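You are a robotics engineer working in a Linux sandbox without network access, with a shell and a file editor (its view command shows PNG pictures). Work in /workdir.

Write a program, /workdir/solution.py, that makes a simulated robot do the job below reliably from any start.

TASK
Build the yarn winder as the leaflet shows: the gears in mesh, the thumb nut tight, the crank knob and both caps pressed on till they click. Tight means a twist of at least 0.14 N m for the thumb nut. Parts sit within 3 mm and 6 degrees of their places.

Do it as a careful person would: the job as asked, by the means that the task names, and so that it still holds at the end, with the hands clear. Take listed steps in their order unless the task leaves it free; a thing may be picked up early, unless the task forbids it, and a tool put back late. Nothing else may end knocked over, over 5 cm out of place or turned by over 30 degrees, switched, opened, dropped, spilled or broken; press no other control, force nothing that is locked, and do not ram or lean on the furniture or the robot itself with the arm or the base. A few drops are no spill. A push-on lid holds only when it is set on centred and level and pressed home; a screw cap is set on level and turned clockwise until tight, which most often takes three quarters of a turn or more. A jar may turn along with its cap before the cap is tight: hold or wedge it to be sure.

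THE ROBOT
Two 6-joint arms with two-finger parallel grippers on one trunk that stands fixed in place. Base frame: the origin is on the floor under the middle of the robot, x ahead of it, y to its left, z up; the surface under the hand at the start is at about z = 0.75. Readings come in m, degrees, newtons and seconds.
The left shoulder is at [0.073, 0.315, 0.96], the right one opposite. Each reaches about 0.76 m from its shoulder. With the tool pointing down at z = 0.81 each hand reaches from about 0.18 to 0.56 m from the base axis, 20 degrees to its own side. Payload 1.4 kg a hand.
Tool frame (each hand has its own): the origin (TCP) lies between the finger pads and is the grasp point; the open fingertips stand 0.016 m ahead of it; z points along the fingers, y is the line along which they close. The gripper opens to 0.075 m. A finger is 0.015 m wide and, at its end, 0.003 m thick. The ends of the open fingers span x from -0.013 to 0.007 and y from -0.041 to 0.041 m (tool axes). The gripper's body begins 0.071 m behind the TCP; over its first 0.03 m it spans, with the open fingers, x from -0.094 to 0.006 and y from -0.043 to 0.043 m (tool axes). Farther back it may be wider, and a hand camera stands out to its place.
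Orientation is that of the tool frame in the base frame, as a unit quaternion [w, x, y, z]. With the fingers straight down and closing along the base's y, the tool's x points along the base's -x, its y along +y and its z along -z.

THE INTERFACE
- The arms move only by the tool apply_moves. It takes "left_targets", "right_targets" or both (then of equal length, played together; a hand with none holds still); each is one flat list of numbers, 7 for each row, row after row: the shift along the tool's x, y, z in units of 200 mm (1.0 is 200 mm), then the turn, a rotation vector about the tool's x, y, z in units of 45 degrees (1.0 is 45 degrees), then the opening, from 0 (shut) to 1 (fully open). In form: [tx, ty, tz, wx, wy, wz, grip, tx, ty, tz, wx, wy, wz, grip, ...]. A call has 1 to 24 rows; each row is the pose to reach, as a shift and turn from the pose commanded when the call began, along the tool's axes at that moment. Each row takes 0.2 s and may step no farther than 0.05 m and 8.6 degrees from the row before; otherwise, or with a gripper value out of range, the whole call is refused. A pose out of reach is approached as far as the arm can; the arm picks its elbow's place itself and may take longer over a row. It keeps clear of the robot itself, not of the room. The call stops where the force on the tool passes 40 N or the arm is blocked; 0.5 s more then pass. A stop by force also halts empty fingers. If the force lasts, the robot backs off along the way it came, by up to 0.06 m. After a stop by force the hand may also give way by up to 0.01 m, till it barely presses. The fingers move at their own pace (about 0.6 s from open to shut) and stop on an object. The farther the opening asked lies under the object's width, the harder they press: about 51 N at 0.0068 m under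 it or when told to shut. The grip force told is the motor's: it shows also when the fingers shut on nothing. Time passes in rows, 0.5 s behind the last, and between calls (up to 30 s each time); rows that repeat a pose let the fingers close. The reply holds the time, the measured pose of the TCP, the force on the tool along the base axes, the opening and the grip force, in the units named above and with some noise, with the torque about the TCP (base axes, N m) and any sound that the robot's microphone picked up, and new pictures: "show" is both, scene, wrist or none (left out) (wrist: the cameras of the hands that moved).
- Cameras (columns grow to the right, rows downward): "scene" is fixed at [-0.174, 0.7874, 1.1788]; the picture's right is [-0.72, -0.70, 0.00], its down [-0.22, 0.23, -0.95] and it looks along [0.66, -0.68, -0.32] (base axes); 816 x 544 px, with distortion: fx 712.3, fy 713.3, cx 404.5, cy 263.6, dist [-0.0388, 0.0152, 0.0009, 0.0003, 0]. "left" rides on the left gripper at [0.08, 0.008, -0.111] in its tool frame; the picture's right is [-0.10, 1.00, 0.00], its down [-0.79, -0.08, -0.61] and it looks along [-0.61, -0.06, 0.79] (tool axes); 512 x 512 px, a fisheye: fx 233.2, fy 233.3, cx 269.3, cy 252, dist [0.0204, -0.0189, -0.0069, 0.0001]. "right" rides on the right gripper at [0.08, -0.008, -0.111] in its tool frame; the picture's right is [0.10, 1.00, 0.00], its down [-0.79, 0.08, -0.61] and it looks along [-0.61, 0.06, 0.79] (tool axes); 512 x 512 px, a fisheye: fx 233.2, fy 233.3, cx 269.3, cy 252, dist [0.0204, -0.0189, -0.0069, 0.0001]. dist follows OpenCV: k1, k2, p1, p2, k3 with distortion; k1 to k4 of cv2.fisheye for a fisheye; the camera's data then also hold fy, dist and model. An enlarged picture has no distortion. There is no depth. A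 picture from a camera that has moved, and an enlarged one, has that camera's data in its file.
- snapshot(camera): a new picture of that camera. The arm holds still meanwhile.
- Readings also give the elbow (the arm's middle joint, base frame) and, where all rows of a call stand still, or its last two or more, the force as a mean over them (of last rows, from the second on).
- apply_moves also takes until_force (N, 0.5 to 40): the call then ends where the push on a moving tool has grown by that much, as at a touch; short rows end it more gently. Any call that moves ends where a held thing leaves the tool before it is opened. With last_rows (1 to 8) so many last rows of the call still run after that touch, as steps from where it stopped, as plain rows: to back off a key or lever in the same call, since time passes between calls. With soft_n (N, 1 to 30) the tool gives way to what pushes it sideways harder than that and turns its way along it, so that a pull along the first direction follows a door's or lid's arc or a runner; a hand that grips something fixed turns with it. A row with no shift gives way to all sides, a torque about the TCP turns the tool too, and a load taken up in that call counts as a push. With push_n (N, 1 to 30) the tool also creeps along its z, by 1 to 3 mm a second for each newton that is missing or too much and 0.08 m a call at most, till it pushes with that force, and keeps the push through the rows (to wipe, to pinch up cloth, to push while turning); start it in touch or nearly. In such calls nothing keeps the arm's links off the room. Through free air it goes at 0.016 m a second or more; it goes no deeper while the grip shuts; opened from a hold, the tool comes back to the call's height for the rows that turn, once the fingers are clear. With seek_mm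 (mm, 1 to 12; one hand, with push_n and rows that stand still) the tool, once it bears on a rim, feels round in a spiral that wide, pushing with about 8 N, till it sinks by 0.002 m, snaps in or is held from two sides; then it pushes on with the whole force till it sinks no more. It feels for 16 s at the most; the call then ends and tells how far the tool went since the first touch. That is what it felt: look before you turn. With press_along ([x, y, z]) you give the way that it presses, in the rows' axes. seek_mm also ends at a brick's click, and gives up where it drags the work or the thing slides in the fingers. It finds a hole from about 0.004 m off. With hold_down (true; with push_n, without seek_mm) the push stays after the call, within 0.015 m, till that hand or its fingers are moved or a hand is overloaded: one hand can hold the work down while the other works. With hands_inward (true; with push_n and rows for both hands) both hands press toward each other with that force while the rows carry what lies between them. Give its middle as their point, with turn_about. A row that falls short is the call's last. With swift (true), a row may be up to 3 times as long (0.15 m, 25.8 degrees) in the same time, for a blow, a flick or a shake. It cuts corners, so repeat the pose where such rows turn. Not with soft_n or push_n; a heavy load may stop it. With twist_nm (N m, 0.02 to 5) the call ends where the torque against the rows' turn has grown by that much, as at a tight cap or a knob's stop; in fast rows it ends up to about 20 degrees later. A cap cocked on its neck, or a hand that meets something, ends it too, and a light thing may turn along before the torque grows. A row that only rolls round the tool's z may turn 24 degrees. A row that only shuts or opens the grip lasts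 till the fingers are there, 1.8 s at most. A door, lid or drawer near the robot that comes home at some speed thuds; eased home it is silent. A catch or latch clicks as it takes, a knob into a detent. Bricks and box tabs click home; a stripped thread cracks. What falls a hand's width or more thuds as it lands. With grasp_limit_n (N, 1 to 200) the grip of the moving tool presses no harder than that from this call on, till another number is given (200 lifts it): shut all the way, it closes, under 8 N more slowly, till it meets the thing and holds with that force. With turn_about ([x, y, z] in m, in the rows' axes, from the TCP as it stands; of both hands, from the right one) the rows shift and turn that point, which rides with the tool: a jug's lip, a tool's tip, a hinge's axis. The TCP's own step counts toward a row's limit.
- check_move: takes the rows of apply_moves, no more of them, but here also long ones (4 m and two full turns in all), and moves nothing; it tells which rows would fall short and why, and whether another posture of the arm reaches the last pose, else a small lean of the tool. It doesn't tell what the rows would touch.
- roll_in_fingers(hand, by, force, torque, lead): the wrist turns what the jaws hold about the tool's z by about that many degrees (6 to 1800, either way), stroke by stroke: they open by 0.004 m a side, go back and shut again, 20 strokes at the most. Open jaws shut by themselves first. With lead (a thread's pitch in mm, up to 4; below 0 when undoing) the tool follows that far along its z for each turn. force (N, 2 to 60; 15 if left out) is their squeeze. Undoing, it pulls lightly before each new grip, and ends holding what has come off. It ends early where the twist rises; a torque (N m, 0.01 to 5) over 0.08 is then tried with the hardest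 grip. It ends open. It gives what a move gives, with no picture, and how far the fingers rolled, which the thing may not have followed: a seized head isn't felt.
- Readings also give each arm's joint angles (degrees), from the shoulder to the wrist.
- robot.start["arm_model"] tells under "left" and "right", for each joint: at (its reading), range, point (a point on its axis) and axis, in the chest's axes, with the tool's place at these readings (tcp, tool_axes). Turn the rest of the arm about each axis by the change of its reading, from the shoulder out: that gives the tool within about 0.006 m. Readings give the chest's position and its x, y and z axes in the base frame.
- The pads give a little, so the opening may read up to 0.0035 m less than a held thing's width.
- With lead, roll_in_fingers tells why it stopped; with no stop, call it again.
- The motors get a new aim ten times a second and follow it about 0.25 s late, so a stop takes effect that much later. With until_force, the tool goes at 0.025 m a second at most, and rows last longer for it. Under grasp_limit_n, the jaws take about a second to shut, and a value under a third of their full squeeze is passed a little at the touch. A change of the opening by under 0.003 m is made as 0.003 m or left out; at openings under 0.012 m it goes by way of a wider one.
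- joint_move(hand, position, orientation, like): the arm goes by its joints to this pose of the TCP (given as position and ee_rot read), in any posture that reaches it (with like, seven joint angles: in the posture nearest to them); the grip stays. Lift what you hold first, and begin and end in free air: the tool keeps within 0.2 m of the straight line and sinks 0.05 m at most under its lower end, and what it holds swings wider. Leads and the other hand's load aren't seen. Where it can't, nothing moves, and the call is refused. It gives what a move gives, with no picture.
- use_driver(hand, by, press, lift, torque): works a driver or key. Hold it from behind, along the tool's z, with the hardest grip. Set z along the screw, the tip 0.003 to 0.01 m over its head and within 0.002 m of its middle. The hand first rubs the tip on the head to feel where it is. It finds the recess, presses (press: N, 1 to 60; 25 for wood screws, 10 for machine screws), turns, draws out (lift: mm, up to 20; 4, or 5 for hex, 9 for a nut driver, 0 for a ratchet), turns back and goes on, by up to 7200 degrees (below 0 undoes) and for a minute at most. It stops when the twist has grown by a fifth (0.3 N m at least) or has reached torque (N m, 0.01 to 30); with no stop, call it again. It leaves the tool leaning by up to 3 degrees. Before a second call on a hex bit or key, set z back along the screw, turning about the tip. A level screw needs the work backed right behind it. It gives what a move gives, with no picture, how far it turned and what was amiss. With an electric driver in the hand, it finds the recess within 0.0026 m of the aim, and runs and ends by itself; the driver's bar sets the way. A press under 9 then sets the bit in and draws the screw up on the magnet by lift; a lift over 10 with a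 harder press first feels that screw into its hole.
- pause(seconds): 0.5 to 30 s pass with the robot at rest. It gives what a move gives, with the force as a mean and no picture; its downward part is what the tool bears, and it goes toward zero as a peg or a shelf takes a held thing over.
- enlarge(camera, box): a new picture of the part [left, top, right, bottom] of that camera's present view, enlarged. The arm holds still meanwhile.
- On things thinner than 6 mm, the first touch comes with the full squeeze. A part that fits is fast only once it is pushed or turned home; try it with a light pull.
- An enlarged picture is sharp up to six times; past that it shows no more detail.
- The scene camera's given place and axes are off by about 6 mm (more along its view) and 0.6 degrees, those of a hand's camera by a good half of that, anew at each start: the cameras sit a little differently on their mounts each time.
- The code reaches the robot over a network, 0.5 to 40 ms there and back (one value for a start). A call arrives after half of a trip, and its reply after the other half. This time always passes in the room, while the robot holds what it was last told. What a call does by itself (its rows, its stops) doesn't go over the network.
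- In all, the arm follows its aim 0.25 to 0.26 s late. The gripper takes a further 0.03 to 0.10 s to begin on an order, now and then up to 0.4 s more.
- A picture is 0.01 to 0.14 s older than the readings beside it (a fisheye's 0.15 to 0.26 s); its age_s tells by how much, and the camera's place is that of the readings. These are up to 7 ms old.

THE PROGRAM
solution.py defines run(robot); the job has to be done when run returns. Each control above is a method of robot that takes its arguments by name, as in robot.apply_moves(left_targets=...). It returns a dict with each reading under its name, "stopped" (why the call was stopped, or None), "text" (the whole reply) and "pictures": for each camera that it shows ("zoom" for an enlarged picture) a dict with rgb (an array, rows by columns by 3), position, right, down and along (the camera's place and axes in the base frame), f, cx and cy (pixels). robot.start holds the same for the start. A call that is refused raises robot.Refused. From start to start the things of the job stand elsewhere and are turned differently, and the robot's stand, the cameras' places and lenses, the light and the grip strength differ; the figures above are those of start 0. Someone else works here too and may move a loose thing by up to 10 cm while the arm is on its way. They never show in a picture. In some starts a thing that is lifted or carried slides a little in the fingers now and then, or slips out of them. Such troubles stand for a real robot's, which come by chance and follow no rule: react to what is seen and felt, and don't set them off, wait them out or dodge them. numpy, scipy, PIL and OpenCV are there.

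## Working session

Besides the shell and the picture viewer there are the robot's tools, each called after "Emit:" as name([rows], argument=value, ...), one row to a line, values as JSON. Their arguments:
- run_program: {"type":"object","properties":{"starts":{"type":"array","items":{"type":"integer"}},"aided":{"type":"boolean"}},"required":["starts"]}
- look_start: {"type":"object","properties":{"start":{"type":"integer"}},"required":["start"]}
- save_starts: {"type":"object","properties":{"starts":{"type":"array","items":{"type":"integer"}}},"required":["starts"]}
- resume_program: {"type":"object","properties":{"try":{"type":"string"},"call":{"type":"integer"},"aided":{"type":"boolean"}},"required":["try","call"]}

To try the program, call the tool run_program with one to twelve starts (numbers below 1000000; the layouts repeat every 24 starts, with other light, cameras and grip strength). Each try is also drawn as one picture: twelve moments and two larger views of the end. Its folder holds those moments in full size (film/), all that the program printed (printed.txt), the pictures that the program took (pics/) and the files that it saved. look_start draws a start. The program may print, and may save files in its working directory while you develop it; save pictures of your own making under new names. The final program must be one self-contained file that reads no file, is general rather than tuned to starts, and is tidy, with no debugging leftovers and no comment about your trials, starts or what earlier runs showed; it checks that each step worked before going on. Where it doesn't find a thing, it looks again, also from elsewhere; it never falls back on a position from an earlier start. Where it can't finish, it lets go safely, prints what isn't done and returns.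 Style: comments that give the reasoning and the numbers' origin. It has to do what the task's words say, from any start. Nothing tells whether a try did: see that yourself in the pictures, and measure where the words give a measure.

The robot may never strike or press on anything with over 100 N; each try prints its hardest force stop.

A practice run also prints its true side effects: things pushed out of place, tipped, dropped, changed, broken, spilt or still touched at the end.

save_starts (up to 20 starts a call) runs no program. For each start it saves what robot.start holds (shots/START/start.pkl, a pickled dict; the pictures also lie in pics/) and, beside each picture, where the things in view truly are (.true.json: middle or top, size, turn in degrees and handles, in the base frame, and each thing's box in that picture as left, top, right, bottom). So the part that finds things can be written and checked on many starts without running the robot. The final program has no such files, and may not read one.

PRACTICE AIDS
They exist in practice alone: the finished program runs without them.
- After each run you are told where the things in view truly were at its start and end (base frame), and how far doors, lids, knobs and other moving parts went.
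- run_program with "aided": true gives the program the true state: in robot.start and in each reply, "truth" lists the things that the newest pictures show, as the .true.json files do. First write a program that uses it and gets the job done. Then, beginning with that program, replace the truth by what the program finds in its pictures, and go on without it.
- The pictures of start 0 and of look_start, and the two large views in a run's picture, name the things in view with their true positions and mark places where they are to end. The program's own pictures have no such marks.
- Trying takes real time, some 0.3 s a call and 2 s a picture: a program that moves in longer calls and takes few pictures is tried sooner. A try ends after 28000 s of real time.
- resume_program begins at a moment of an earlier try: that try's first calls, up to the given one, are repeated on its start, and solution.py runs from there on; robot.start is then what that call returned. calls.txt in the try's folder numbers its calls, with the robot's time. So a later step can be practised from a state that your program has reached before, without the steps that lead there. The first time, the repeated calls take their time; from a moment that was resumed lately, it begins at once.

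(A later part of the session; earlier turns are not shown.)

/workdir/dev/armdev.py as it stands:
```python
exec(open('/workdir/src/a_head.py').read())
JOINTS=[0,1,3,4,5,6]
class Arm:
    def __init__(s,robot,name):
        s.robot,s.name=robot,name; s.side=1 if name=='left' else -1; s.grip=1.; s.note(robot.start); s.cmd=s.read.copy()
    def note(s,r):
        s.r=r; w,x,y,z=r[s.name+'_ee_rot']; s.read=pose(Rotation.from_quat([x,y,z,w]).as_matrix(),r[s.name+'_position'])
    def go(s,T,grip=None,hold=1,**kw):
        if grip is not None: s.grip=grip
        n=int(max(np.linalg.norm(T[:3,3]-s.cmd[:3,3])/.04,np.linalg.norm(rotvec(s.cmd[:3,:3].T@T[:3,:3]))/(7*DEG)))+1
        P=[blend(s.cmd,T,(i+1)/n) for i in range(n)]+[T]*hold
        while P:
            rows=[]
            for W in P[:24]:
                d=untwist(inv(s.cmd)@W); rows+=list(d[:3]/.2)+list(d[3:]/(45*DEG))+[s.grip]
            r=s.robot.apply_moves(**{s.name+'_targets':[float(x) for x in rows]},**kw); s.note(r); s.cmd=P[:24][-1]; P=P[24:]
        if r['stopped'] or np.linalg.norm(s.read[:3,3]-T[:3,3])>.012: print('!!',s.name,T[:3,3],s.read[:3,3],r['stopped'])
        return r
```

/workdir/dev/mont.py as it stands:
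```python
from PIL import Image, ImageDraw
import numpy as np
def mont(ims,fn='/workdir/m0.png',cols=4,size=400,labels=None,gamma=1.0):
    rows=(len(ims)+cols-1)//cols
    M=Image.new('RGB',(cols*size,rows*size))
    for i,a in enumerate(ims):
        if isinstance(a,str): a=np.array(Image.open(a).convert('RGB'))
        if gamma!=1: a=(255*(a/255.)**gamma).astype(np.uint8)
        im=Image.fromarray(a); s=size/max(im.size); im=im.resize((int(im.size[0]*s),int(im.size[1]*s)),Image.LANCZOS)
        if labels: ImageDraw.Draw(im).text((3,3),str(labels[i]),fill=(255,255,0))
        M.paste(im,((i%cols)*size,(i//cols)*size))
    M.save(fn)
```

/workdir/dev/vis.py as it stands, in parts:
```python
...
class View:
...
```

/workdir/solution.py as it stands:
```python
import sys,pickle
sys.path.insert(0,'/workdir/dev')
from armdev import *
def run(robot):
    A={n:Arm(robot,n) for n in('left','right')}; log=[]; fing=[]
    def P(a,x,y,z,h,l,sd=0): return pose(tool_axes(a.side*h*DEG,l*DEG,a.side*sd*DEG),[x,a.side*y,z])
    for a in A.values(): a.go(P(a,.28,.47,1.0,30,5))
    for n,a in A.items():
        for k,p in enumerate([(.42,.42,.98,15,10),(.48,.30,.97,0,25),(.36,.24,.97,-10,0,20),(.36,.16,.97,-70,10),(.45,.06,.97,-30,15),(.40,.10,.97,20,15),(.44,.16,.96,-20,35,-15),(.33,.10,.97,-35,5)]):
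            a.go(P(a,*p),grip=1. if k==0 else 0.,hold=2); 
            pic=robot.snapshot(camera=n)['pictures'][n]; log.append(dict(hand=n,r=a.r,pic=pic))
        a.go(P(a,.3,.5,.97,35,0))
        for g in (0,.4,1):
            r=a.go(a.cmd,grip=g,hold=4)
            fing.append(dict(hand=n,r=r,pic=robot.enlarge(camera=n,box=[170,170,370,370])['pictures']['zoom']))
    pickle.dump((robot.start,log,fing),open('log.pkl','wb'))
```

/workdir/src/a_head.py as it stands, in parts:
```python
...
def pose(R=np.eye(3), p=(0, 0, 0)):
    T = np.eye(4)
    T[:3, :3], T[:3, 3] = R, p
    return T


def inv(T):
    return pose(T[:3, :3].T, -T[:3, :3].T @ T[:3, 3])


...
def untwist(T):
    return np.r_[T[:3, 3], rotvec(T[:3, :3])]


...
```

Emit:
run_program(starts=[0,1,2,3,4,5,6,7,8,9,10,11])

```text
start 0: the program ran to its end; ended at 54 s after 48 calls; force stops 0; side effects: none; picture: runs/006_start0/film.png
truly, at the start (base frame, m): yarn winder base middle [0.45, 0.098, 0.827], turned 152.0 degrees; large gear middle [0.529, 0.48, 0.77], turned 134.0 degrees; medium gear middle [0.443, 0.336, 0.767], turned -95.0 degrees; small gear middle [0.526, 0.311, 0.779], turned 89.0 degrees; yarn plate middle [0.467, -0.271, 0.766], turned -132.0 degrees; winding cone middle [0.616, -0.018, 0.768], turned -1.0 degrees; tall yarn guide middle [0.569, -0.185, 0.814], turned -90.0 degrees; short yarn guide middle [0.569, -0.245, 0.794], turned -90.0 degrees; thumb nut middle [0.424, 0.405, 0.765], turned 128.0 degrees; axle cap middle [0.425, 0.47, 0.764], turned -125.0 degrees; crank knob middle [0.352, 0.313, 0.768], turned -5.0 degrees; cone cap middle [0.408, -0.07, 0.763], turned -102.0 degrees; cone board middle [0.474, -0.175, 0.762], turned -90.0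 degrees; gear board middle [0.453, 0.395, 0.754], turned -95.0 degrees
truly, at the end (base frame, m): yarn winder base middle [0.45, 0.098, 0.827], turned 152.0 degrees; large gear middle [0.529, 0.48, 0.77], turned 134.0 degrees; medium gear middle [0.443, 0.336, 0.767], turned -95.0 degrees; small gear middle [0.526, 0.311, 0.779], turned 89.0 degrees; yarn plate middle [0.467, -0.271, 0.766], turned -132.0 degrees; winding cone middle [0.616, -0.018, 0.768], turned -1.0 degrees; tall yarn guide middle [0.569, -0.185, 0.814], turned -90.0 degrees; short yarn guide middle [0.569, -0.245, 0.794], turned -90.0 degrees; thumb nut middle [0.424, 0.405, 0.765], turned 128.0 degrees; axle cap middle [0.425, 0.47, 0.764], turned -125.0 degrees; crank knob middle [0.352, 0.313, 0.768], turned -5.0 degrees; cone cap middle [0.408, -0.07, 0.763], turned -102.0 degrees; gear board middle [0.453, 0.395, 0.754], turned -95.0 degrees; cone board middle [0.474, -0.175, 0.762], turned -90.0 degrees

start 1: the program ran to its end; ended at 55 s after 48 calls; force stops 0; side effects: none; picture: runs/006_start1/film.png
truly, at the start (base frame, m): yarn winder base middle [0.471, 0.003, 0.827], turned -98.0 degrees; large gear middle [0.548, 0.327, 0.77], turned -38.0 degrees; medium gear middle [0.347, 0.173, 0.763], turned -112.0 degrees; small gear middle [0.522, 0.209, 0.779], turned -90.0 degrees; yarn plate middle [0.473, -0.356, 0.766], turned -20.0 degrees; winding cone middle [0.565, -0.236, 0.8], turned -58.0 degrees; tall yarn guide middle [0.567, -0.323, 0.814], turned -98.0 degrees; short yarn guide middle [0.559, -0.382, 0.794], turned -98.0 degrees; thumb nut middle [0.442, 0.256, 0.765], turned 14.0 degrees; axle cap middle [0.357, 0.335, 0.764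], turned 44.0 degrees; crank knob middle [0.356, 0.242, 0.768], turned 8.0 degrees; cone cap middle [0.385, -0.237, 0.764], turned -103.0 degrees; gear board middle [0.455, 0.295, 0.754], turned -90.0 degrees; cone board middle [0.475, -0.3, 0.762], turned -98.0 degrees
truly, at the end (base frame, m): yarn winder base middle [0.471, 0.003, 0.827], turned -98.0 degrees; large gear middle [0.548, 0.327, 0.77], turned -38.0 degrees; medium gear middle [0.347, 0.173, 0.763], turned -112.0 degrees; small gear middle [0.522, 0.209, 0.779], turned -90.0 degrees; yarn plate middle [0.473, -0.356, 0.766], turned -20.0 degrees; winding cone middle [0.565, -0.236, 0.8], turned -58.0 degrees; tall yarn guide middle [0.567, -0.323, 0.814], turned -98.0 degrees; short yarn guide middle [0.559, -0.382, 0.794], turned -98.0 degrees; thumb nut middle [0.442, 0.256, 0.765], turned 14.0 degrees; axle cap middle [0.357, 0.335, 0.764], turned 44.0 degrees; crank knob middle [0.356, 0.242, 0.768], turned 8.0 degrees; cone cap middle [0.385, -0.237, 0.764], turned -103.0 degrees; gear board middle [0.455, 0.295, 0.754], turned -90.0 degrees; cone board middle [0.475, -0.3, 0.762], turned -98.0 degrees

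start 2: the program ran to its end; ended at 56 s after 48 calls; force stops 0; side effects: none; picture: runs/006_start2/film.png
truly, at the start (base frame, m): yarn winder base middle [0.363, 0.124, 0.827], turned -158.0 degrees; large gear middle [0.471, 0.421, 0.77], turned -150.0 degrees; medium gear middle [0.291, 0.382, 0.767], turned -88.0 degrees; small gear middle [0.49, 0.28, 0.779], turned -90.0 degrees; yarn plate middle [0.377, -0.259, 0.766], turned -49.0 degrees; winding cone middle [0.477, -0.167, 0.8], turned -168.0 degrees; tall yarn guide middle [0.477, -0.217, 0.814], turned -97.0 degrees; short yarn guide middle [0.47, -0.276, 0.794], turned -97.0 degrees; thumb nut middle [0.312, 0.46, 0.757], turned 104.0 degrees; axle cap middle [0.349, 0.389, 0.764], turned -80.0 degrees; crank knob middle [0.39, 0.281, 0.768], turned -152.0 degrees; cone cap middle [0.273, -0.145, 0.764], turned 84.0 degrees; gear board middle [0.405, 0.345, 0.754], turned -90.0 degrees; cone board middle [0.384, -0.195, 0.762], turned -97.0 degrees; yarn winder leaflet middle [0.662, -0.018, 0.883], turned -88.0 degrees
truly, at the end (base frame, m): yarn winder base middle [0.363, 0.124, 0.827], turned -158.0 degrees; large gear middle [0.471, 0.421, 0.77], turned -150.0 degrees; medium gear middle [0.291, 0.382, 0.767], turned -88.0 degrees; small gear middle [0.49, 0.28, 0.779], turned -90.0 degrees; yarn plate middle [0.377, -0.259, 0.766], turned -49.0 degrees; winding cone middle [0.477, -0.167, 0.8], turned -168.0 degrees; tall yarn guide middle [0.477, -0.217, 0.814], turned -97.0 degrees; short yarn guide middle [0.47, -0.276, 0.794], turned -97.0 degrees; thumb nut middle [0.312, 0.46, 0.757], turned 104.0 degrees; axle cap middle [0.349, 0.389, 0.764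], turned -80.0 degrees; crank knob middle [0.39, 0.281, 0.768], turned -152.0 degrees; cone cap middle [0.273, -0.145, 0.764], turned 84.0 degrees; gear board middle [0.405, 0.345, 0.754], turned -90.0 degrees; cone board middle [0.384, -0.195, 0.762], turned -97.0 degrees

start 3: the program ran to its end; ended at 54 s after 48 calls; force stops 0; side effects: none; picture: runs/006_start3/film.png
truly, at the start (base frame, m): yarn winder base middle [0.506, -0.036, 0.827], turned -53.0 degrees; large gear middle [0.567, 0.285, 0.77], turned -90.0 degrees; medium gear middle [0.493, 0.164, 0.767], turned -87.0 degrees; small gear middle [0.427, 0.173, 0.779], turned 89.0 degrees; yarn plate middle [0.439, -0.412, 0.766], turned 43.0 degrees; winding cone middle [0.592, -0.26, 0.8], turned -36.0 degrees; tall yarn guide middle [0.602, -0.326, 0.814], turned -90.0 degrees; short yarn guide middle [0.602, -0.386, 0.794], turned -90.0 degrees; thumb nut middle [0.419, 0.336, 0.765], turned 3.0 degrees; axle cap middle [0.439, 0.284, 0.764], turned -9.0 degrees; crank knob middle [0.393, 0.286, 0.768], turned 40.0 degrees; cone cap middle [0.55, -0.323, 0.764], turned -158.0 degrees; cone board middle [0.507, -0.316, 0.762], turned -90.0 degrees; gear board middle [0.505, 0.245, 0.754], turned -90.0 degrees
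truly, at the end (base frame, m): yarn winder base middle [0.506, -0.036, 0.827], turned -53.0 degrees; large gear middle [0.567, 0.285, 0.77], turned -90.0 degrees; medium gear middle [0.493, 0.164, 0.767], turned -87.0 degrees; small gear middle [0.427, 0.173, 0.779], turned 89.0 degrees; yarn plate middle [0.439, -0.412, 0.766], turned 43.0 degrees; winding cone middle [0.592, -0.26, 0.8], turned -36.0 degrees; tall yarn guide middle [0.602, -0.326, 0.814], turned -90.0 degrees; short yarn guide middle [0.602, -0.386, 0.794], turned -90.0 degrees; thumb nut middle [0.419, 0.336, 0.765], turned 3.0 degrees; axle cap middle [0.439, 0.284, 0.764], turned -9.0 degrees; crank knob middle [0.393, 0.286, 0.768], turned 40.0 degrees; cone cap middle [0.55, -0.323, 0.764], turned -158.0 degrees; cone board middle [0.507, -0.316, 0.762], turned -90.0 degrees; gear board middle [0.505, 0.245, 0.754], turned -90.0 degrees

start 4: the program ran to its end; ended at 56 s after 48 calls; force stops 0; side effects: none; picture: runs/006_start4/film.png
truly, at the start (base frame, m): yarn winder base middle [0.481, -0.157, 0.827], turned 20.0 degrees; large gear middle [0.571, 0.183, 0.77], turned 173.0 degrees; medium gear middle [0.534, 0.088, 0.767], turned -89.0 degrees; small gear middle [0.578, 0.018, 0.771], turned -158.0 degrees; yarn plate middle [0.415, -0.516, 0.766], turned -48.0 degrees; winding cone middle [0.647, -0.389, 0.768], turned 60.0 degrees; tall yarn guide middle [0.571, -0.433, 0.814], turned -94.0 degrees; short yarn guide middle [0.567, -0.493, 0.794], turned -94.0 degrees; thumb nut middle [0.486, 0.2, 0.765], turned 91.0 degrees; axle cap middle [0.465, 0.255, 0.76], turned -70.0 degrees; crank knob middle [0.464, 0.034, 0.763], turned -136.0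 degrees; cone cap middle [0.454, -0.321, 0.764], turned -81.0 degrees; cone board middle [0.476, -0.417, 0.762], turned -94.0 degrees; gear board middle [0.538, 0.148, 0.754], turned -89.0 degrees
truly, at the end (base frame, m): yarn winder base middle [0.481, -0.157, 0.827], turned 20.0 degrees; large gear middle [0.571, 0.183, 0.77], turned 173.0 degrees; medium gear middle [0.534, 0.088, 0.767], turned -89.0 degrees; small gear middle [0.578, 0.018, 0.771], turned -158.0 degrees; yarn plate middle [0.415, -0.516, 0.766], turned -48.0 degrees; winding cone middle [0.647, -0.389, 0.768], turned 60.0 degrees; tall yarn guide middle [0.571, -0.433, 0.814], turned -94.0 degrees; short yarn guide middle [0.567, -0.493, 0.794], turned -94.0 degrees; thumb nut middle [0.486, 0.2, 0.765], turned 91.0 degrees; axle cap middle [0.465, 0.255, 0.76], turned -70.0 degrees; crank knob middle [0.464, 0.034, 0.763], turned -136.0 degrees; cone cap middle [0.454, -0.321, 0.764], turned -81.0 degrees; cone board middle [0.476, -0.417, 0.762], turned -94.0 degrees

start 5: the program ran to its end; ended at 57 s after 48 calls; force stops 0; side effects: none; picture: runs/006_start5/film.png
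truly, at the start (base frame, m): yarn winder base middle [0.419, 0.144, 0.827], turned -1.0 degrees; large gear middle [0.543, 0.45, 0.77], turned 56.0 degrees; medium gear middle [0.342, 0.381, 0.767], turned 127.0 degrees; small gear middle [0.399, 0.242, 0.771], turned 45.0 degrees; yarn plate middle [0.349, -0.265, 0.766], turned -41.0 degrees; winding cone middle [0.548, -0.14, 0.8], turned 124.0 degrees; tall yarn guide middle [0.536, -0.221, 0.814], turned -95.0 degrees; short yarn guide middle [0.53, -0.28, 0.794], turned -95.0 degrees; thumb nut middle [0.37, 0.502, 0.762], turned 37.0 degrees; axle cap middle [0.416, 0.523, 0.756], turned 133.0 degrees; crank knob middle [0.351, 0.315, 0.768], turned 180.0 degrees; cone cap middle [0.342, -0.125, 0.764], turned 158.0 degrees; gear board middle [0.455, 0.395, 0.754], turned -90.0 degrees; cone board middle [0.442, -0.202, 0.762], turned -95.0 degrees
truly, at the end (base frame, m): yarn winder base middle [0.419, 0.144, 0.827], turned -1.0 degrees; large gear middle [0.543, 0.45, 0.77], turned 56.0 degrees; medium gear middle [0.342, 0.381, 0.767], turned 127.0 degrees; small gear middle [0.399, 0.242, 0.771], turned 45.0 degrees; yarn plate middle [0.349, -0.265, 0.766], turned -41.0 degrees; winding cone middle [0.548, -0.14, 0.8], turned 124.0 degrees; tall yarn guide middle [0.536, -0.221, 0.814], turned -95.0 degrees; short yarn guide middle [0.53, -0.28, 0.794], turned -95.0 degrees; thumb nut middle [0.37, 0.502, 0.762], turned 37.0 degrees; axle cap middle [0.416, 0.523, 0.756], turned 133.0 degrees; crank knob middle [0.351, 0.315, 0.768], turned 180.0 degrees; cone cap middle [0.342, -0.125, 0.764], turned 158.0 degrees; gear board middle [0.455, 0.395, 0.754], turned -90.0 degrees; cone board middle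 [0.442, -0.202, 0.762], turned -95.0 degrees

start 6: the program ran to its end; ended at 56 s after 48 calls; force stops 0; side effects: none; picture: runs/006_start6/film.png
truly, at the start (base frame, m): yarn winder base middle [0.516, 0.136, 0.827], turned 91.0 degrees; large gear middle [0.426, 0.453, 0.77], turned 169.0 degrees; medium gear middle [0.374, 0.307, 0.767], turned 136.0 degrees; small gear middle [0.49, 0.33, 0.779], turned -90.0 degrees; yarn plate middle [0.36, -0.209, 0.766], turned 157.0 degrees; winding cone middle [0.493, -0.103, 0.8], turned 90.0 degrees; tall yarn guide middle [0.488, -0.202, 0.814], turned -104.0 degrees; short yarn guide middle [0.473, -0.26, 0.794], turned -104.0 degrees; thumb nut middle [0.325, 0.46, 0.765], turned 90.0 degrees; axle cap middle [0.307, 0.409, 0.764], turned 154.0 degrees; crank knob middle [0.327, 0.239, 0.76], turned 12.0 degrees; cone cap middle [0.293, -0.104, 0.764], turned 103.0 degrees; cone board middle [0.398, -0.169, 0.762], turned -104.0 degrees; gear board middle [0.405, 0.395, 0.754], turned -90.0 degrees
truly, at the end (base frame, m): yarn winder base middle [0.516, 0.136, 0.827], turned 91.0 degrees; large gear middle [0.426, 0.453, 0.77], turned 169.0 degrees; medium gear middle [0.374, 0.307, 0.767], turned 136.0 degrees; small gear middle [0.49, 0.33, 0.779], turned -90.0 degrees; yarn plate middle [0.36, -0.209, 0.766], turned 157.0 degrees; winding cone middle [0.493, -0.103, 0.8], turned 90.0 degrees; tall yarn guide middle [0.488, -0.202, 0.814], turned -104.0 degrees; short yarn guide middle [0.473, -0.26, 0.794], turned -104.0 degrees; thumb nut middle [0.325, 0.46, 0.765], turned 90.0 degrees; axle cap middle [0.307, 0.409, 0.764], turned 154.0 degrees; crank knob middle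 [0.327, 0.239, 0.76], turned 12.0 degrees; cone cap middle [0.293, -0.104, 0.764], turned 103.0 degrees; gear board middle [0.405, 0.395, 0.754], turned -90.0 degrees; cone board middle [0.398, -0.169, 0.762], turned -104.0 degrees

start 7: the program ran to its end; ended at 55 s after 48 calls; force stops 0; side effects: none; picture: runs/006_start7/film.png
truly, at the start (base frame, m): yarn winder base middle [0.466, 0.078, 0.827], turned 130.0 degrees; large gear middle [0.554, 0.434, 0.77], turned -24.0 degrees; medium gear middle [0.562, 0.301, 0.767], turned -96.0 degrees; small gear middle [0.441, 0.277, 0.779], turned 75.0 degrees; yarn plate middle [0.392, -0.308, 0.766], turned 4.0 degrees; winding cone middle [0.639, -0.083, 0.768], turned 136.0 degrees; tall yarn guide middle [0.595, -0.206, 0.814], turned -74.0 degrees; short yarn guide middle [0.612, -0.263, 0.794], turned -74.0 degrees; thumb nut middle [0.416, 0.439, 0.765], turned -154.0 degrees; axle cap middle [0.472, 0.343, 0.764], turned -122.0 degrees; crank knob middle [0.393, 0.263, 0.768], turned 4.0 degrees; cone cap middle [0.56, -0.251, 0.764], turned -90.0 degrees; cone board middle [0.501, -0.222, 0.762], turned -74.0 degrees; gear board middle [0.509, 0.346, 0.754], turned -92.0 degrees
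truly, at the end (base frame, m): yarn winder base middle [0.466, 0.078, 0.827], turned 130.0 degrees; large gear middle [0.554, 0.434, 0.77], turned -24.0 degrees; medium gear middle [0.562, 0.301, 0.767], turned -96.0 degrees; small gear middle [0.441, 0.277, 0.779], turned 75.0 degrees; yarn plate middle [0.392, -0.308, 0.766], turned 4.0 degrees; winding cone middle [0.639, -0.083, 0.768], turned 136.0 degrees; tall yarn guide middle [0.595, -0.206, 0.814], turned -74.0 degrees; short yarn guide middle [0.612, -0.263, 0.794], turned -74.0 degrees; thumb nut middle [0.416, 0.439, 0.765], turned -154.0 degrees; axle cap middle [0.472, 0.343, 0.764], turned -122.0 degrees; crank knob middle [0.393, 0.263, 0.768], turned 4.0 degrees; cone cap middle [0.56, -0.251, 0.764], turned -90.0 degrees; gear board middle [0.509, 0.346, 0.754], turned -92.0 degrees; cone board middle [0.501, -0.222, 0.762], turned -74.0 degrees

start 8: the program ran to its end; ended at 54 s after 48 calls; force stops 0; side effects: none; picture: runs/006_start8/film.png
truly, at the start (base frame, m): yarn winder base middle [0.452, 0.113, 0.827], turned 174.0 degrees; large gear middle [0.511, 0.45, 0.77], turned -90.0 degrees; medium gear middle [0.443, 0.35, 0.767], turned -90.0 degrees; small gear middle [0.358, 0.258, 0.771], turned 156.0 degrees; yarn plate middle [0.351, -0.212, 0.766], turned -31.0 degrees; winding cone middle [0.511, -0.12, 0.8], turned 45.0 degrees; tall yarn guide middle [0.558, -0.207, 0.814], turned -84.0 degrees; short yarn guide middle [0.564, -0.266, 0.794], turned -84.0 degrees; thumb nut middle [0.433, 0.463, 0.765], turned -118.0 degrees; axle cap middle [0.357, 0.462, 0.764], turned 132.0 degrees; crank knob middle [0.368, 0.331, 0.768], turned 158.0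 degrees; cone cap middle [0.503, -0.227, 0.764], turned -47.0 degrees; cone board middle [0.463, -0.206, 0.762], turned -84.0 degrees; gear board middle [0.448, 0.41, 0.754], turned -90.0 degrees
truly, at the end (base frame, m): yarn winder base middle [0.452, 0.113, 0.827], turned 174.0 degrees; large gear middle [0.511, 0.45, 0.77], turned -90.0 degrees; medium gear middle [0.443, 0.35, 0.767], turned -90.0 degrees; small gear middle [0.358, 0.258, 0.771], turned 156.0 degrees; yarn plate middle [0.351, -0.212, 0.766], turned -31.0 degrees; winding cone middle [0.511, -0.12, 0.8], turned 45.0 degrees; tall yarn guide middle [0.558, -0.207, 0.814], turned -84.0 degrees; short yarn guide middle [0.564, -0.266, 0.794], turned -84.0 degrees; thumb nut middle [0.433, 0.463, 0.765], turned -118.0 degrees; axle cap middle [0.357, 0.462, 0.764], turned 132.0 degrees; crank knob middle [0.368, 0.331, 0.768], turned 158.0 degrees; cone cap middle [0.503, -0.227, 0.764], turned -47.0 degrees; gear board middle [0.448, 0.41, 0.754], turned -90.0 degrees; cone board middle [0.463, -0.206, 0.762], turned -84.0 degrees

start 9: the program ran to its end; ended at 56 s after 48 calls; force stops 0; side effects: none; picture: runs/006_start9/film.png
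truly, at the start (base frame, m): yarn winder base middle [0.452, 0.089, 0.827], turned -22.0 degrees; large gear middle [0.535, 0.483, 0.77], turned 139.0 degrees; medium gear middle [0.379, 0.25, 0.759], turned 89.0 degrees; small gear middle [0.442, 0.328, 0.779], turned -180.0 degrees; yarn plate middle [0.342, -0.24, 0.766], turned -153.0 degrees; winding cone middle [0.511, -0.335, 0.768], turned 4.0 degrees; tall yarn guide middle [0.542, -0.186, 0.814], turned -91.0 degrees; short yarn guide middle [0.541, -0.246, 0.794], turned -91.0 degrees; thumb nut middle [0.387, 0.505, 0.76], turned 123.0 degrees; axle cap middle [0.435, 0.442, 0.764], turned -60.0 degrees; crank knob middle [0.515, 0.279, 0.76], turned -135.0 degrees; cone cap middle [0.335, -0.093, 0.764], turned -92.0 degrees; gear board middle [0.455, 0.395, 0.754], turned -90.0 degrees; cone board middle [0.447, -0.175, 0.762], turned -91.0 degrees; yarn winder leaflet middle [0.725, 0.103, 0.883], turned -90.0 degrees
truly, at the end (base frame, m): yarn winder base middle [0.452, 0.089, 0.827], turned -22.0 degrees; large gear middle [0.535, 0.483, 0.77], turned 139.0 degrees; medium gear middle [0.379, 0.25, 0.759], turned 89.0 degrees; small gear middle [0.442, 0.328, 0.779], turned -180.0 degrees; yarn plate middle [0.342, -0.24, 0.766], turned -153.0 degrees; winding cone middle [0.511, -0.335, 0.768], turned 4.0 degrees; tall yarn guide middle [0.542, -0.186, 0.814], turned -91.0 degrees; short yarn guide middle [0.541, -0.246, 0.794], turned -91.0 degrees; thumb nut middle [0.387, 0.505, 0.76], turned 123.0 degrees; axle cap middle [0.435, 0.442, 0.764], turned -60.0 degrees; crank knob middle [0.515, 0.279, 0.76], turned -135.0 degrees; cone cap middle [0.335, -0.093, 0.764], turned -92.0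 degrees; gear board middle [0.455, 0.395, 0.754], turned -90.0 degrees; cone board middle [0.447, -0.175, 0.762], turned -91.0 degrees

start 10: the program ran to its end; ended at 57 s after 48 calls; force stops 0; side effects: none; picture: runs/006_start10/film.png
truly, at the start (base frame, m): yarn winder base middle [0.517, -0.051, 0.827], turned -164.0 degrees; large gear middle [0.556, 0.339, 0.77], turned 166.0 degrees; medium gear middle [0.544, 0.124, 0.763], turned 145.0 degrees; small gear middle [0.463, 0.103, 0.771], turned -156.0 degrees; yarn plate middle [0.407, -0.372, 0.766], turned -176.0 degrees; winding cone middle [0.572, -0.242, 0.8], turned -16.0 degrees; tall yarn guide middle [0.607, -0.318, 0.814], turned -73.0 degrees; short yarn guide middle [0.624, -0.375, 0.794], turned -73.0 degrees; thumb nut middle [0.431, 0.301, 0.765], turned -71.0 degrees; axle cap middle [0.441, 0.361, 0.759], turned -173.0 degrees; crank knob middle [0.399, 0.188, 0.779], turned 91.0 degrees; cone cap middle [0.432, -0.257, 0.764], turned 179.0 degrees; gear board middle [0.478, 0.245, 0.754], turned -89.0 degrees; cone board middle [0.513, -0.336, 0.762], turned -73.0 degrees
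truly, at the end (base frame, m): yarn winder base middle [0.517, -0.051, 0.827], turned -164.0 degrees; large gear middle [0.556, 0.339, 0.77], turned 166.0 degrees; medium gear middle [0.544, 0.124, 0.763], turned 145.0 degrees; small gear middle [0.463, 0.103, 0.771], turned -156.0 degrees; yarn plate middle [0.407, -0.372, 0.766], turned -176.0 degrees; winding cone middle [0.572, -0.242, 0.8], turned -16.0 degrees; tall yarn guide middle [0.607, -0.318, 0.814], turned -73.0 degrees; short yarn guide middle [0.624, -0.375, 0.794], turned -73.0 degrees; thumb nut middle [0.431, 0.301, 0.765], turned -71.0 degrees; axle cap middle [0.441, 0.361, 0.759], turned -173.0 degrees; crank knob middle [0.399, 0.188, 0.779], turned 91.0 degrees; cone cap middle [0.432, -0.257, 0.764], turned 179.0 degrees; cone board middle [0.513, -0.336, 0.762], turned -73.0 degrees; gear board middle [0.478, 0.245, 0.754], turned -89.0 degrees

start 11: the program ran to its end; ended at 55 s after 48 calls; force stops 0; side effects: none; picture: runs/006_start11/film.png
truly, at the start (base frame, m): yarn winder base middle [0.318, 0.133, 0.827], turned -171.0 degrees; large gear middle [0.417, 0.435, 0.77], turned -90.0 degrees; medium gear middle [0.241, 0.394, 0.767], turned 170.0 degrees; small gear middle [0.438, 0.312, 0.779], turned -123.0 degrees; yarn plate middle [0.28, -0.229, 0.766], turned -170.0 degrees; winding cone middle [0.461, -0.045, 0.768], turned -178.0 degrees; tall yarn guide middle [0.467, -0.206, 0.814], turned -93.0 degrees; short yarn guide middle [0.465, -0.266, 0.794], turned -93.0 degrees; thumb nut middle [0.27, 0.474, 0.765], turned 81.0 degrees; axle cap middle [0.318, 0.524, 0.756], turned -111.0 degrees; crank knob middle [0.303, 0.301, 0.768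], turned 76.0 degrees; cone cap middle [0.387, -0.208, 0.764], turned -101.0 degrees; gear board middle [0.355, 0.395, 0.754], turned -90.0 degrees; cone board middle [0.373, -0.192, 0.762], turned -93.0 degrees; yarn winder leaflet middle [0.614, 0.146, 0.883], turned -90.0 degrees
truly, at the end (base frame, m): yarn winder base middle [0.318, 0.133, 0.827], turned -171.0 degrees; large gear middle [0.417, 0.435, 0.77], turned -90.0 degrees; medium gear middle [0.241, 0.394, 0.767], turned 170.0 degrees; small gear middle [0.438, 0.312, 0.779], turned -123.0 degrees; yarn plate middle [0.28, -0.229, 0.766], turned -170.0 degrees; winding cone middle [0.461, -0.045, 0.768], turned -178.0 degrees; tall yarn guide middle [0.467, -0.206, 0.814], turned -93.0 degrees; short yarn guide middle [0.465, -0.266, 0.794], turned -93.0 degrees; thumb nut middle [0.27, 0.474, 0.765], turned 81.0 degrees; axle cap middle [0.318, 0.524, 0.756], turned -111.0 degrees; crank knob middle [0.303, 0.301, 0.768], turned 76.0 degrees; cone cap middle [0.387, -0.208, 0.764], turned -101.0 degrees; gear board middle [0.355, 0.395, 0.754], turned -90.0 degrees; cone board middle [0.373, -0.192, 0.762], turned -93.0 degrees
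```

```bash
cd /workdir
cp solution.py dev/survey_prog.py; python3 - <<'E'
import sys; sys.path.insert(0,'dev')
from mont import *
import pickle
s,log,fing=pickle.load(open('runs/006_start3/log.pkl','rb'))
mont([f['pic']['rgb'] for f in fing],size=512,cols=3,gamma=.55,labels=[(f['hand'],f['r'][f['hand']+'_opening'],f['pic']['f']) for f in fing])
import numpy as np
from armdev import *
from vis import View
for n in range(12):
    s,log,fing=pickle.load(open(f'runs/006_start{n}/log.pkl','rb'))
    X=[]
    for l in log[:8]:
        r=l['r'];w,x,y,z=r['left_ee_rot']; T=pose(Rotation.from_quat([x,y,z,w]).as_matrix(),r['left_position']); X.append(untwist(inv(T)@View(l['pic']).read))
    X=np.array(X); print(n,(X.mean(0)*([1e3]*3+[57.3]*3)).round(1),(X.std(0)*([1e3]*3+[57.3]*3)).round(2),l['pic']['f'],l['pic']['cx'],l['pic']['cy'],s['arm_model']['left']['point'][0])
E
```

```text
0 [  79.7    7.9 -110.8  -28.5  -31.4   91.8] [0.23 0.42 0.17 0.04 0.04 0.07] 233.2 269.3 252.0 [0.06, 0.3, -0.0409]
1 [  80.6    8.9 -110.9  -28.4  -31.3   91.8] [0.55 0.32 0.24 0.05 0.06 0.04] 233.2 269.3 252.0 [0.06, 0.3, -0.0409]
2 [  80.5    7.2 -110.9  -28.5  -31.3   91.7] [0.44 0.32 0.16 0.06 0.05 0.05] 233.2 269.3 252.0 [0.06, 0.3, -0.0409]
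3 [  79.6    7.6 -110.7  -28.5  -31.3   91.7] [0.2  0.46 0.16 0.05 0.08 0.04] 233.2 269.3 252.0 [0.06, 0.3, -0.0409]
4 [  80.2    8.5 -110.2  -28.4  -31.4   91.8] [0.29 0.47 0.25 0.05 0.03 0.04] 233.2 269.3 252.0 [0.06, 0.3, -0.0409]
5 [  79.6    8.1 -110.6  -28.5  -31.3   91.8] [0.23 0.52 0.18 0.06 0.05 0.05] 233.2 269.3 252.0 [0.06, 0.3, -0.0409]
6 [  79.8    8.3 -110.8  -28.4  -31.4   91.7] [0.27 0.35 0.22 0.06 0.05 0.1 ] 233.2 269.3 252.0 [0.06, 0.3, -0.0409]
7 [  81.1    8.3 -111.   -28.4  -31.3   91.8] [0.27 0.57 0.21 0.04 0.05 0.07] 233.2 269.3 252.0 [0.06, 0.3, -0.0409]
8 [  81.1    8.4 -111.1  -28.4  -31.4   91.7] [0.34 0.39 0.24 0.05 0.03 0.05] 233.2 269.3 252.0 [0.06, 0.3, -0.0409]
9 [  79.8    7.2 -110.8  -28.4  -31.3   91.9] [0.36 0.41 0.26 0.07 0.06 0.03] 233.2 269.3 252.0 [0.06, 0.3, -0.0409]
10 [  80.     7.1 -110.9  -28.5  -31.4   91.8] [0.43 0.31 0.25 0.04 0.05 0.03] 233.2 269.3 252.0 [0.06, 0.3, -0.0409]
11 [  81.3    7.5 -111.3  -28.5  -31.3   91.7] [0.32 0.54 0.22 0.08 0.03 0.05] 233.2 269.3 252.0 [0.06, 0.3, -0.0409]
```

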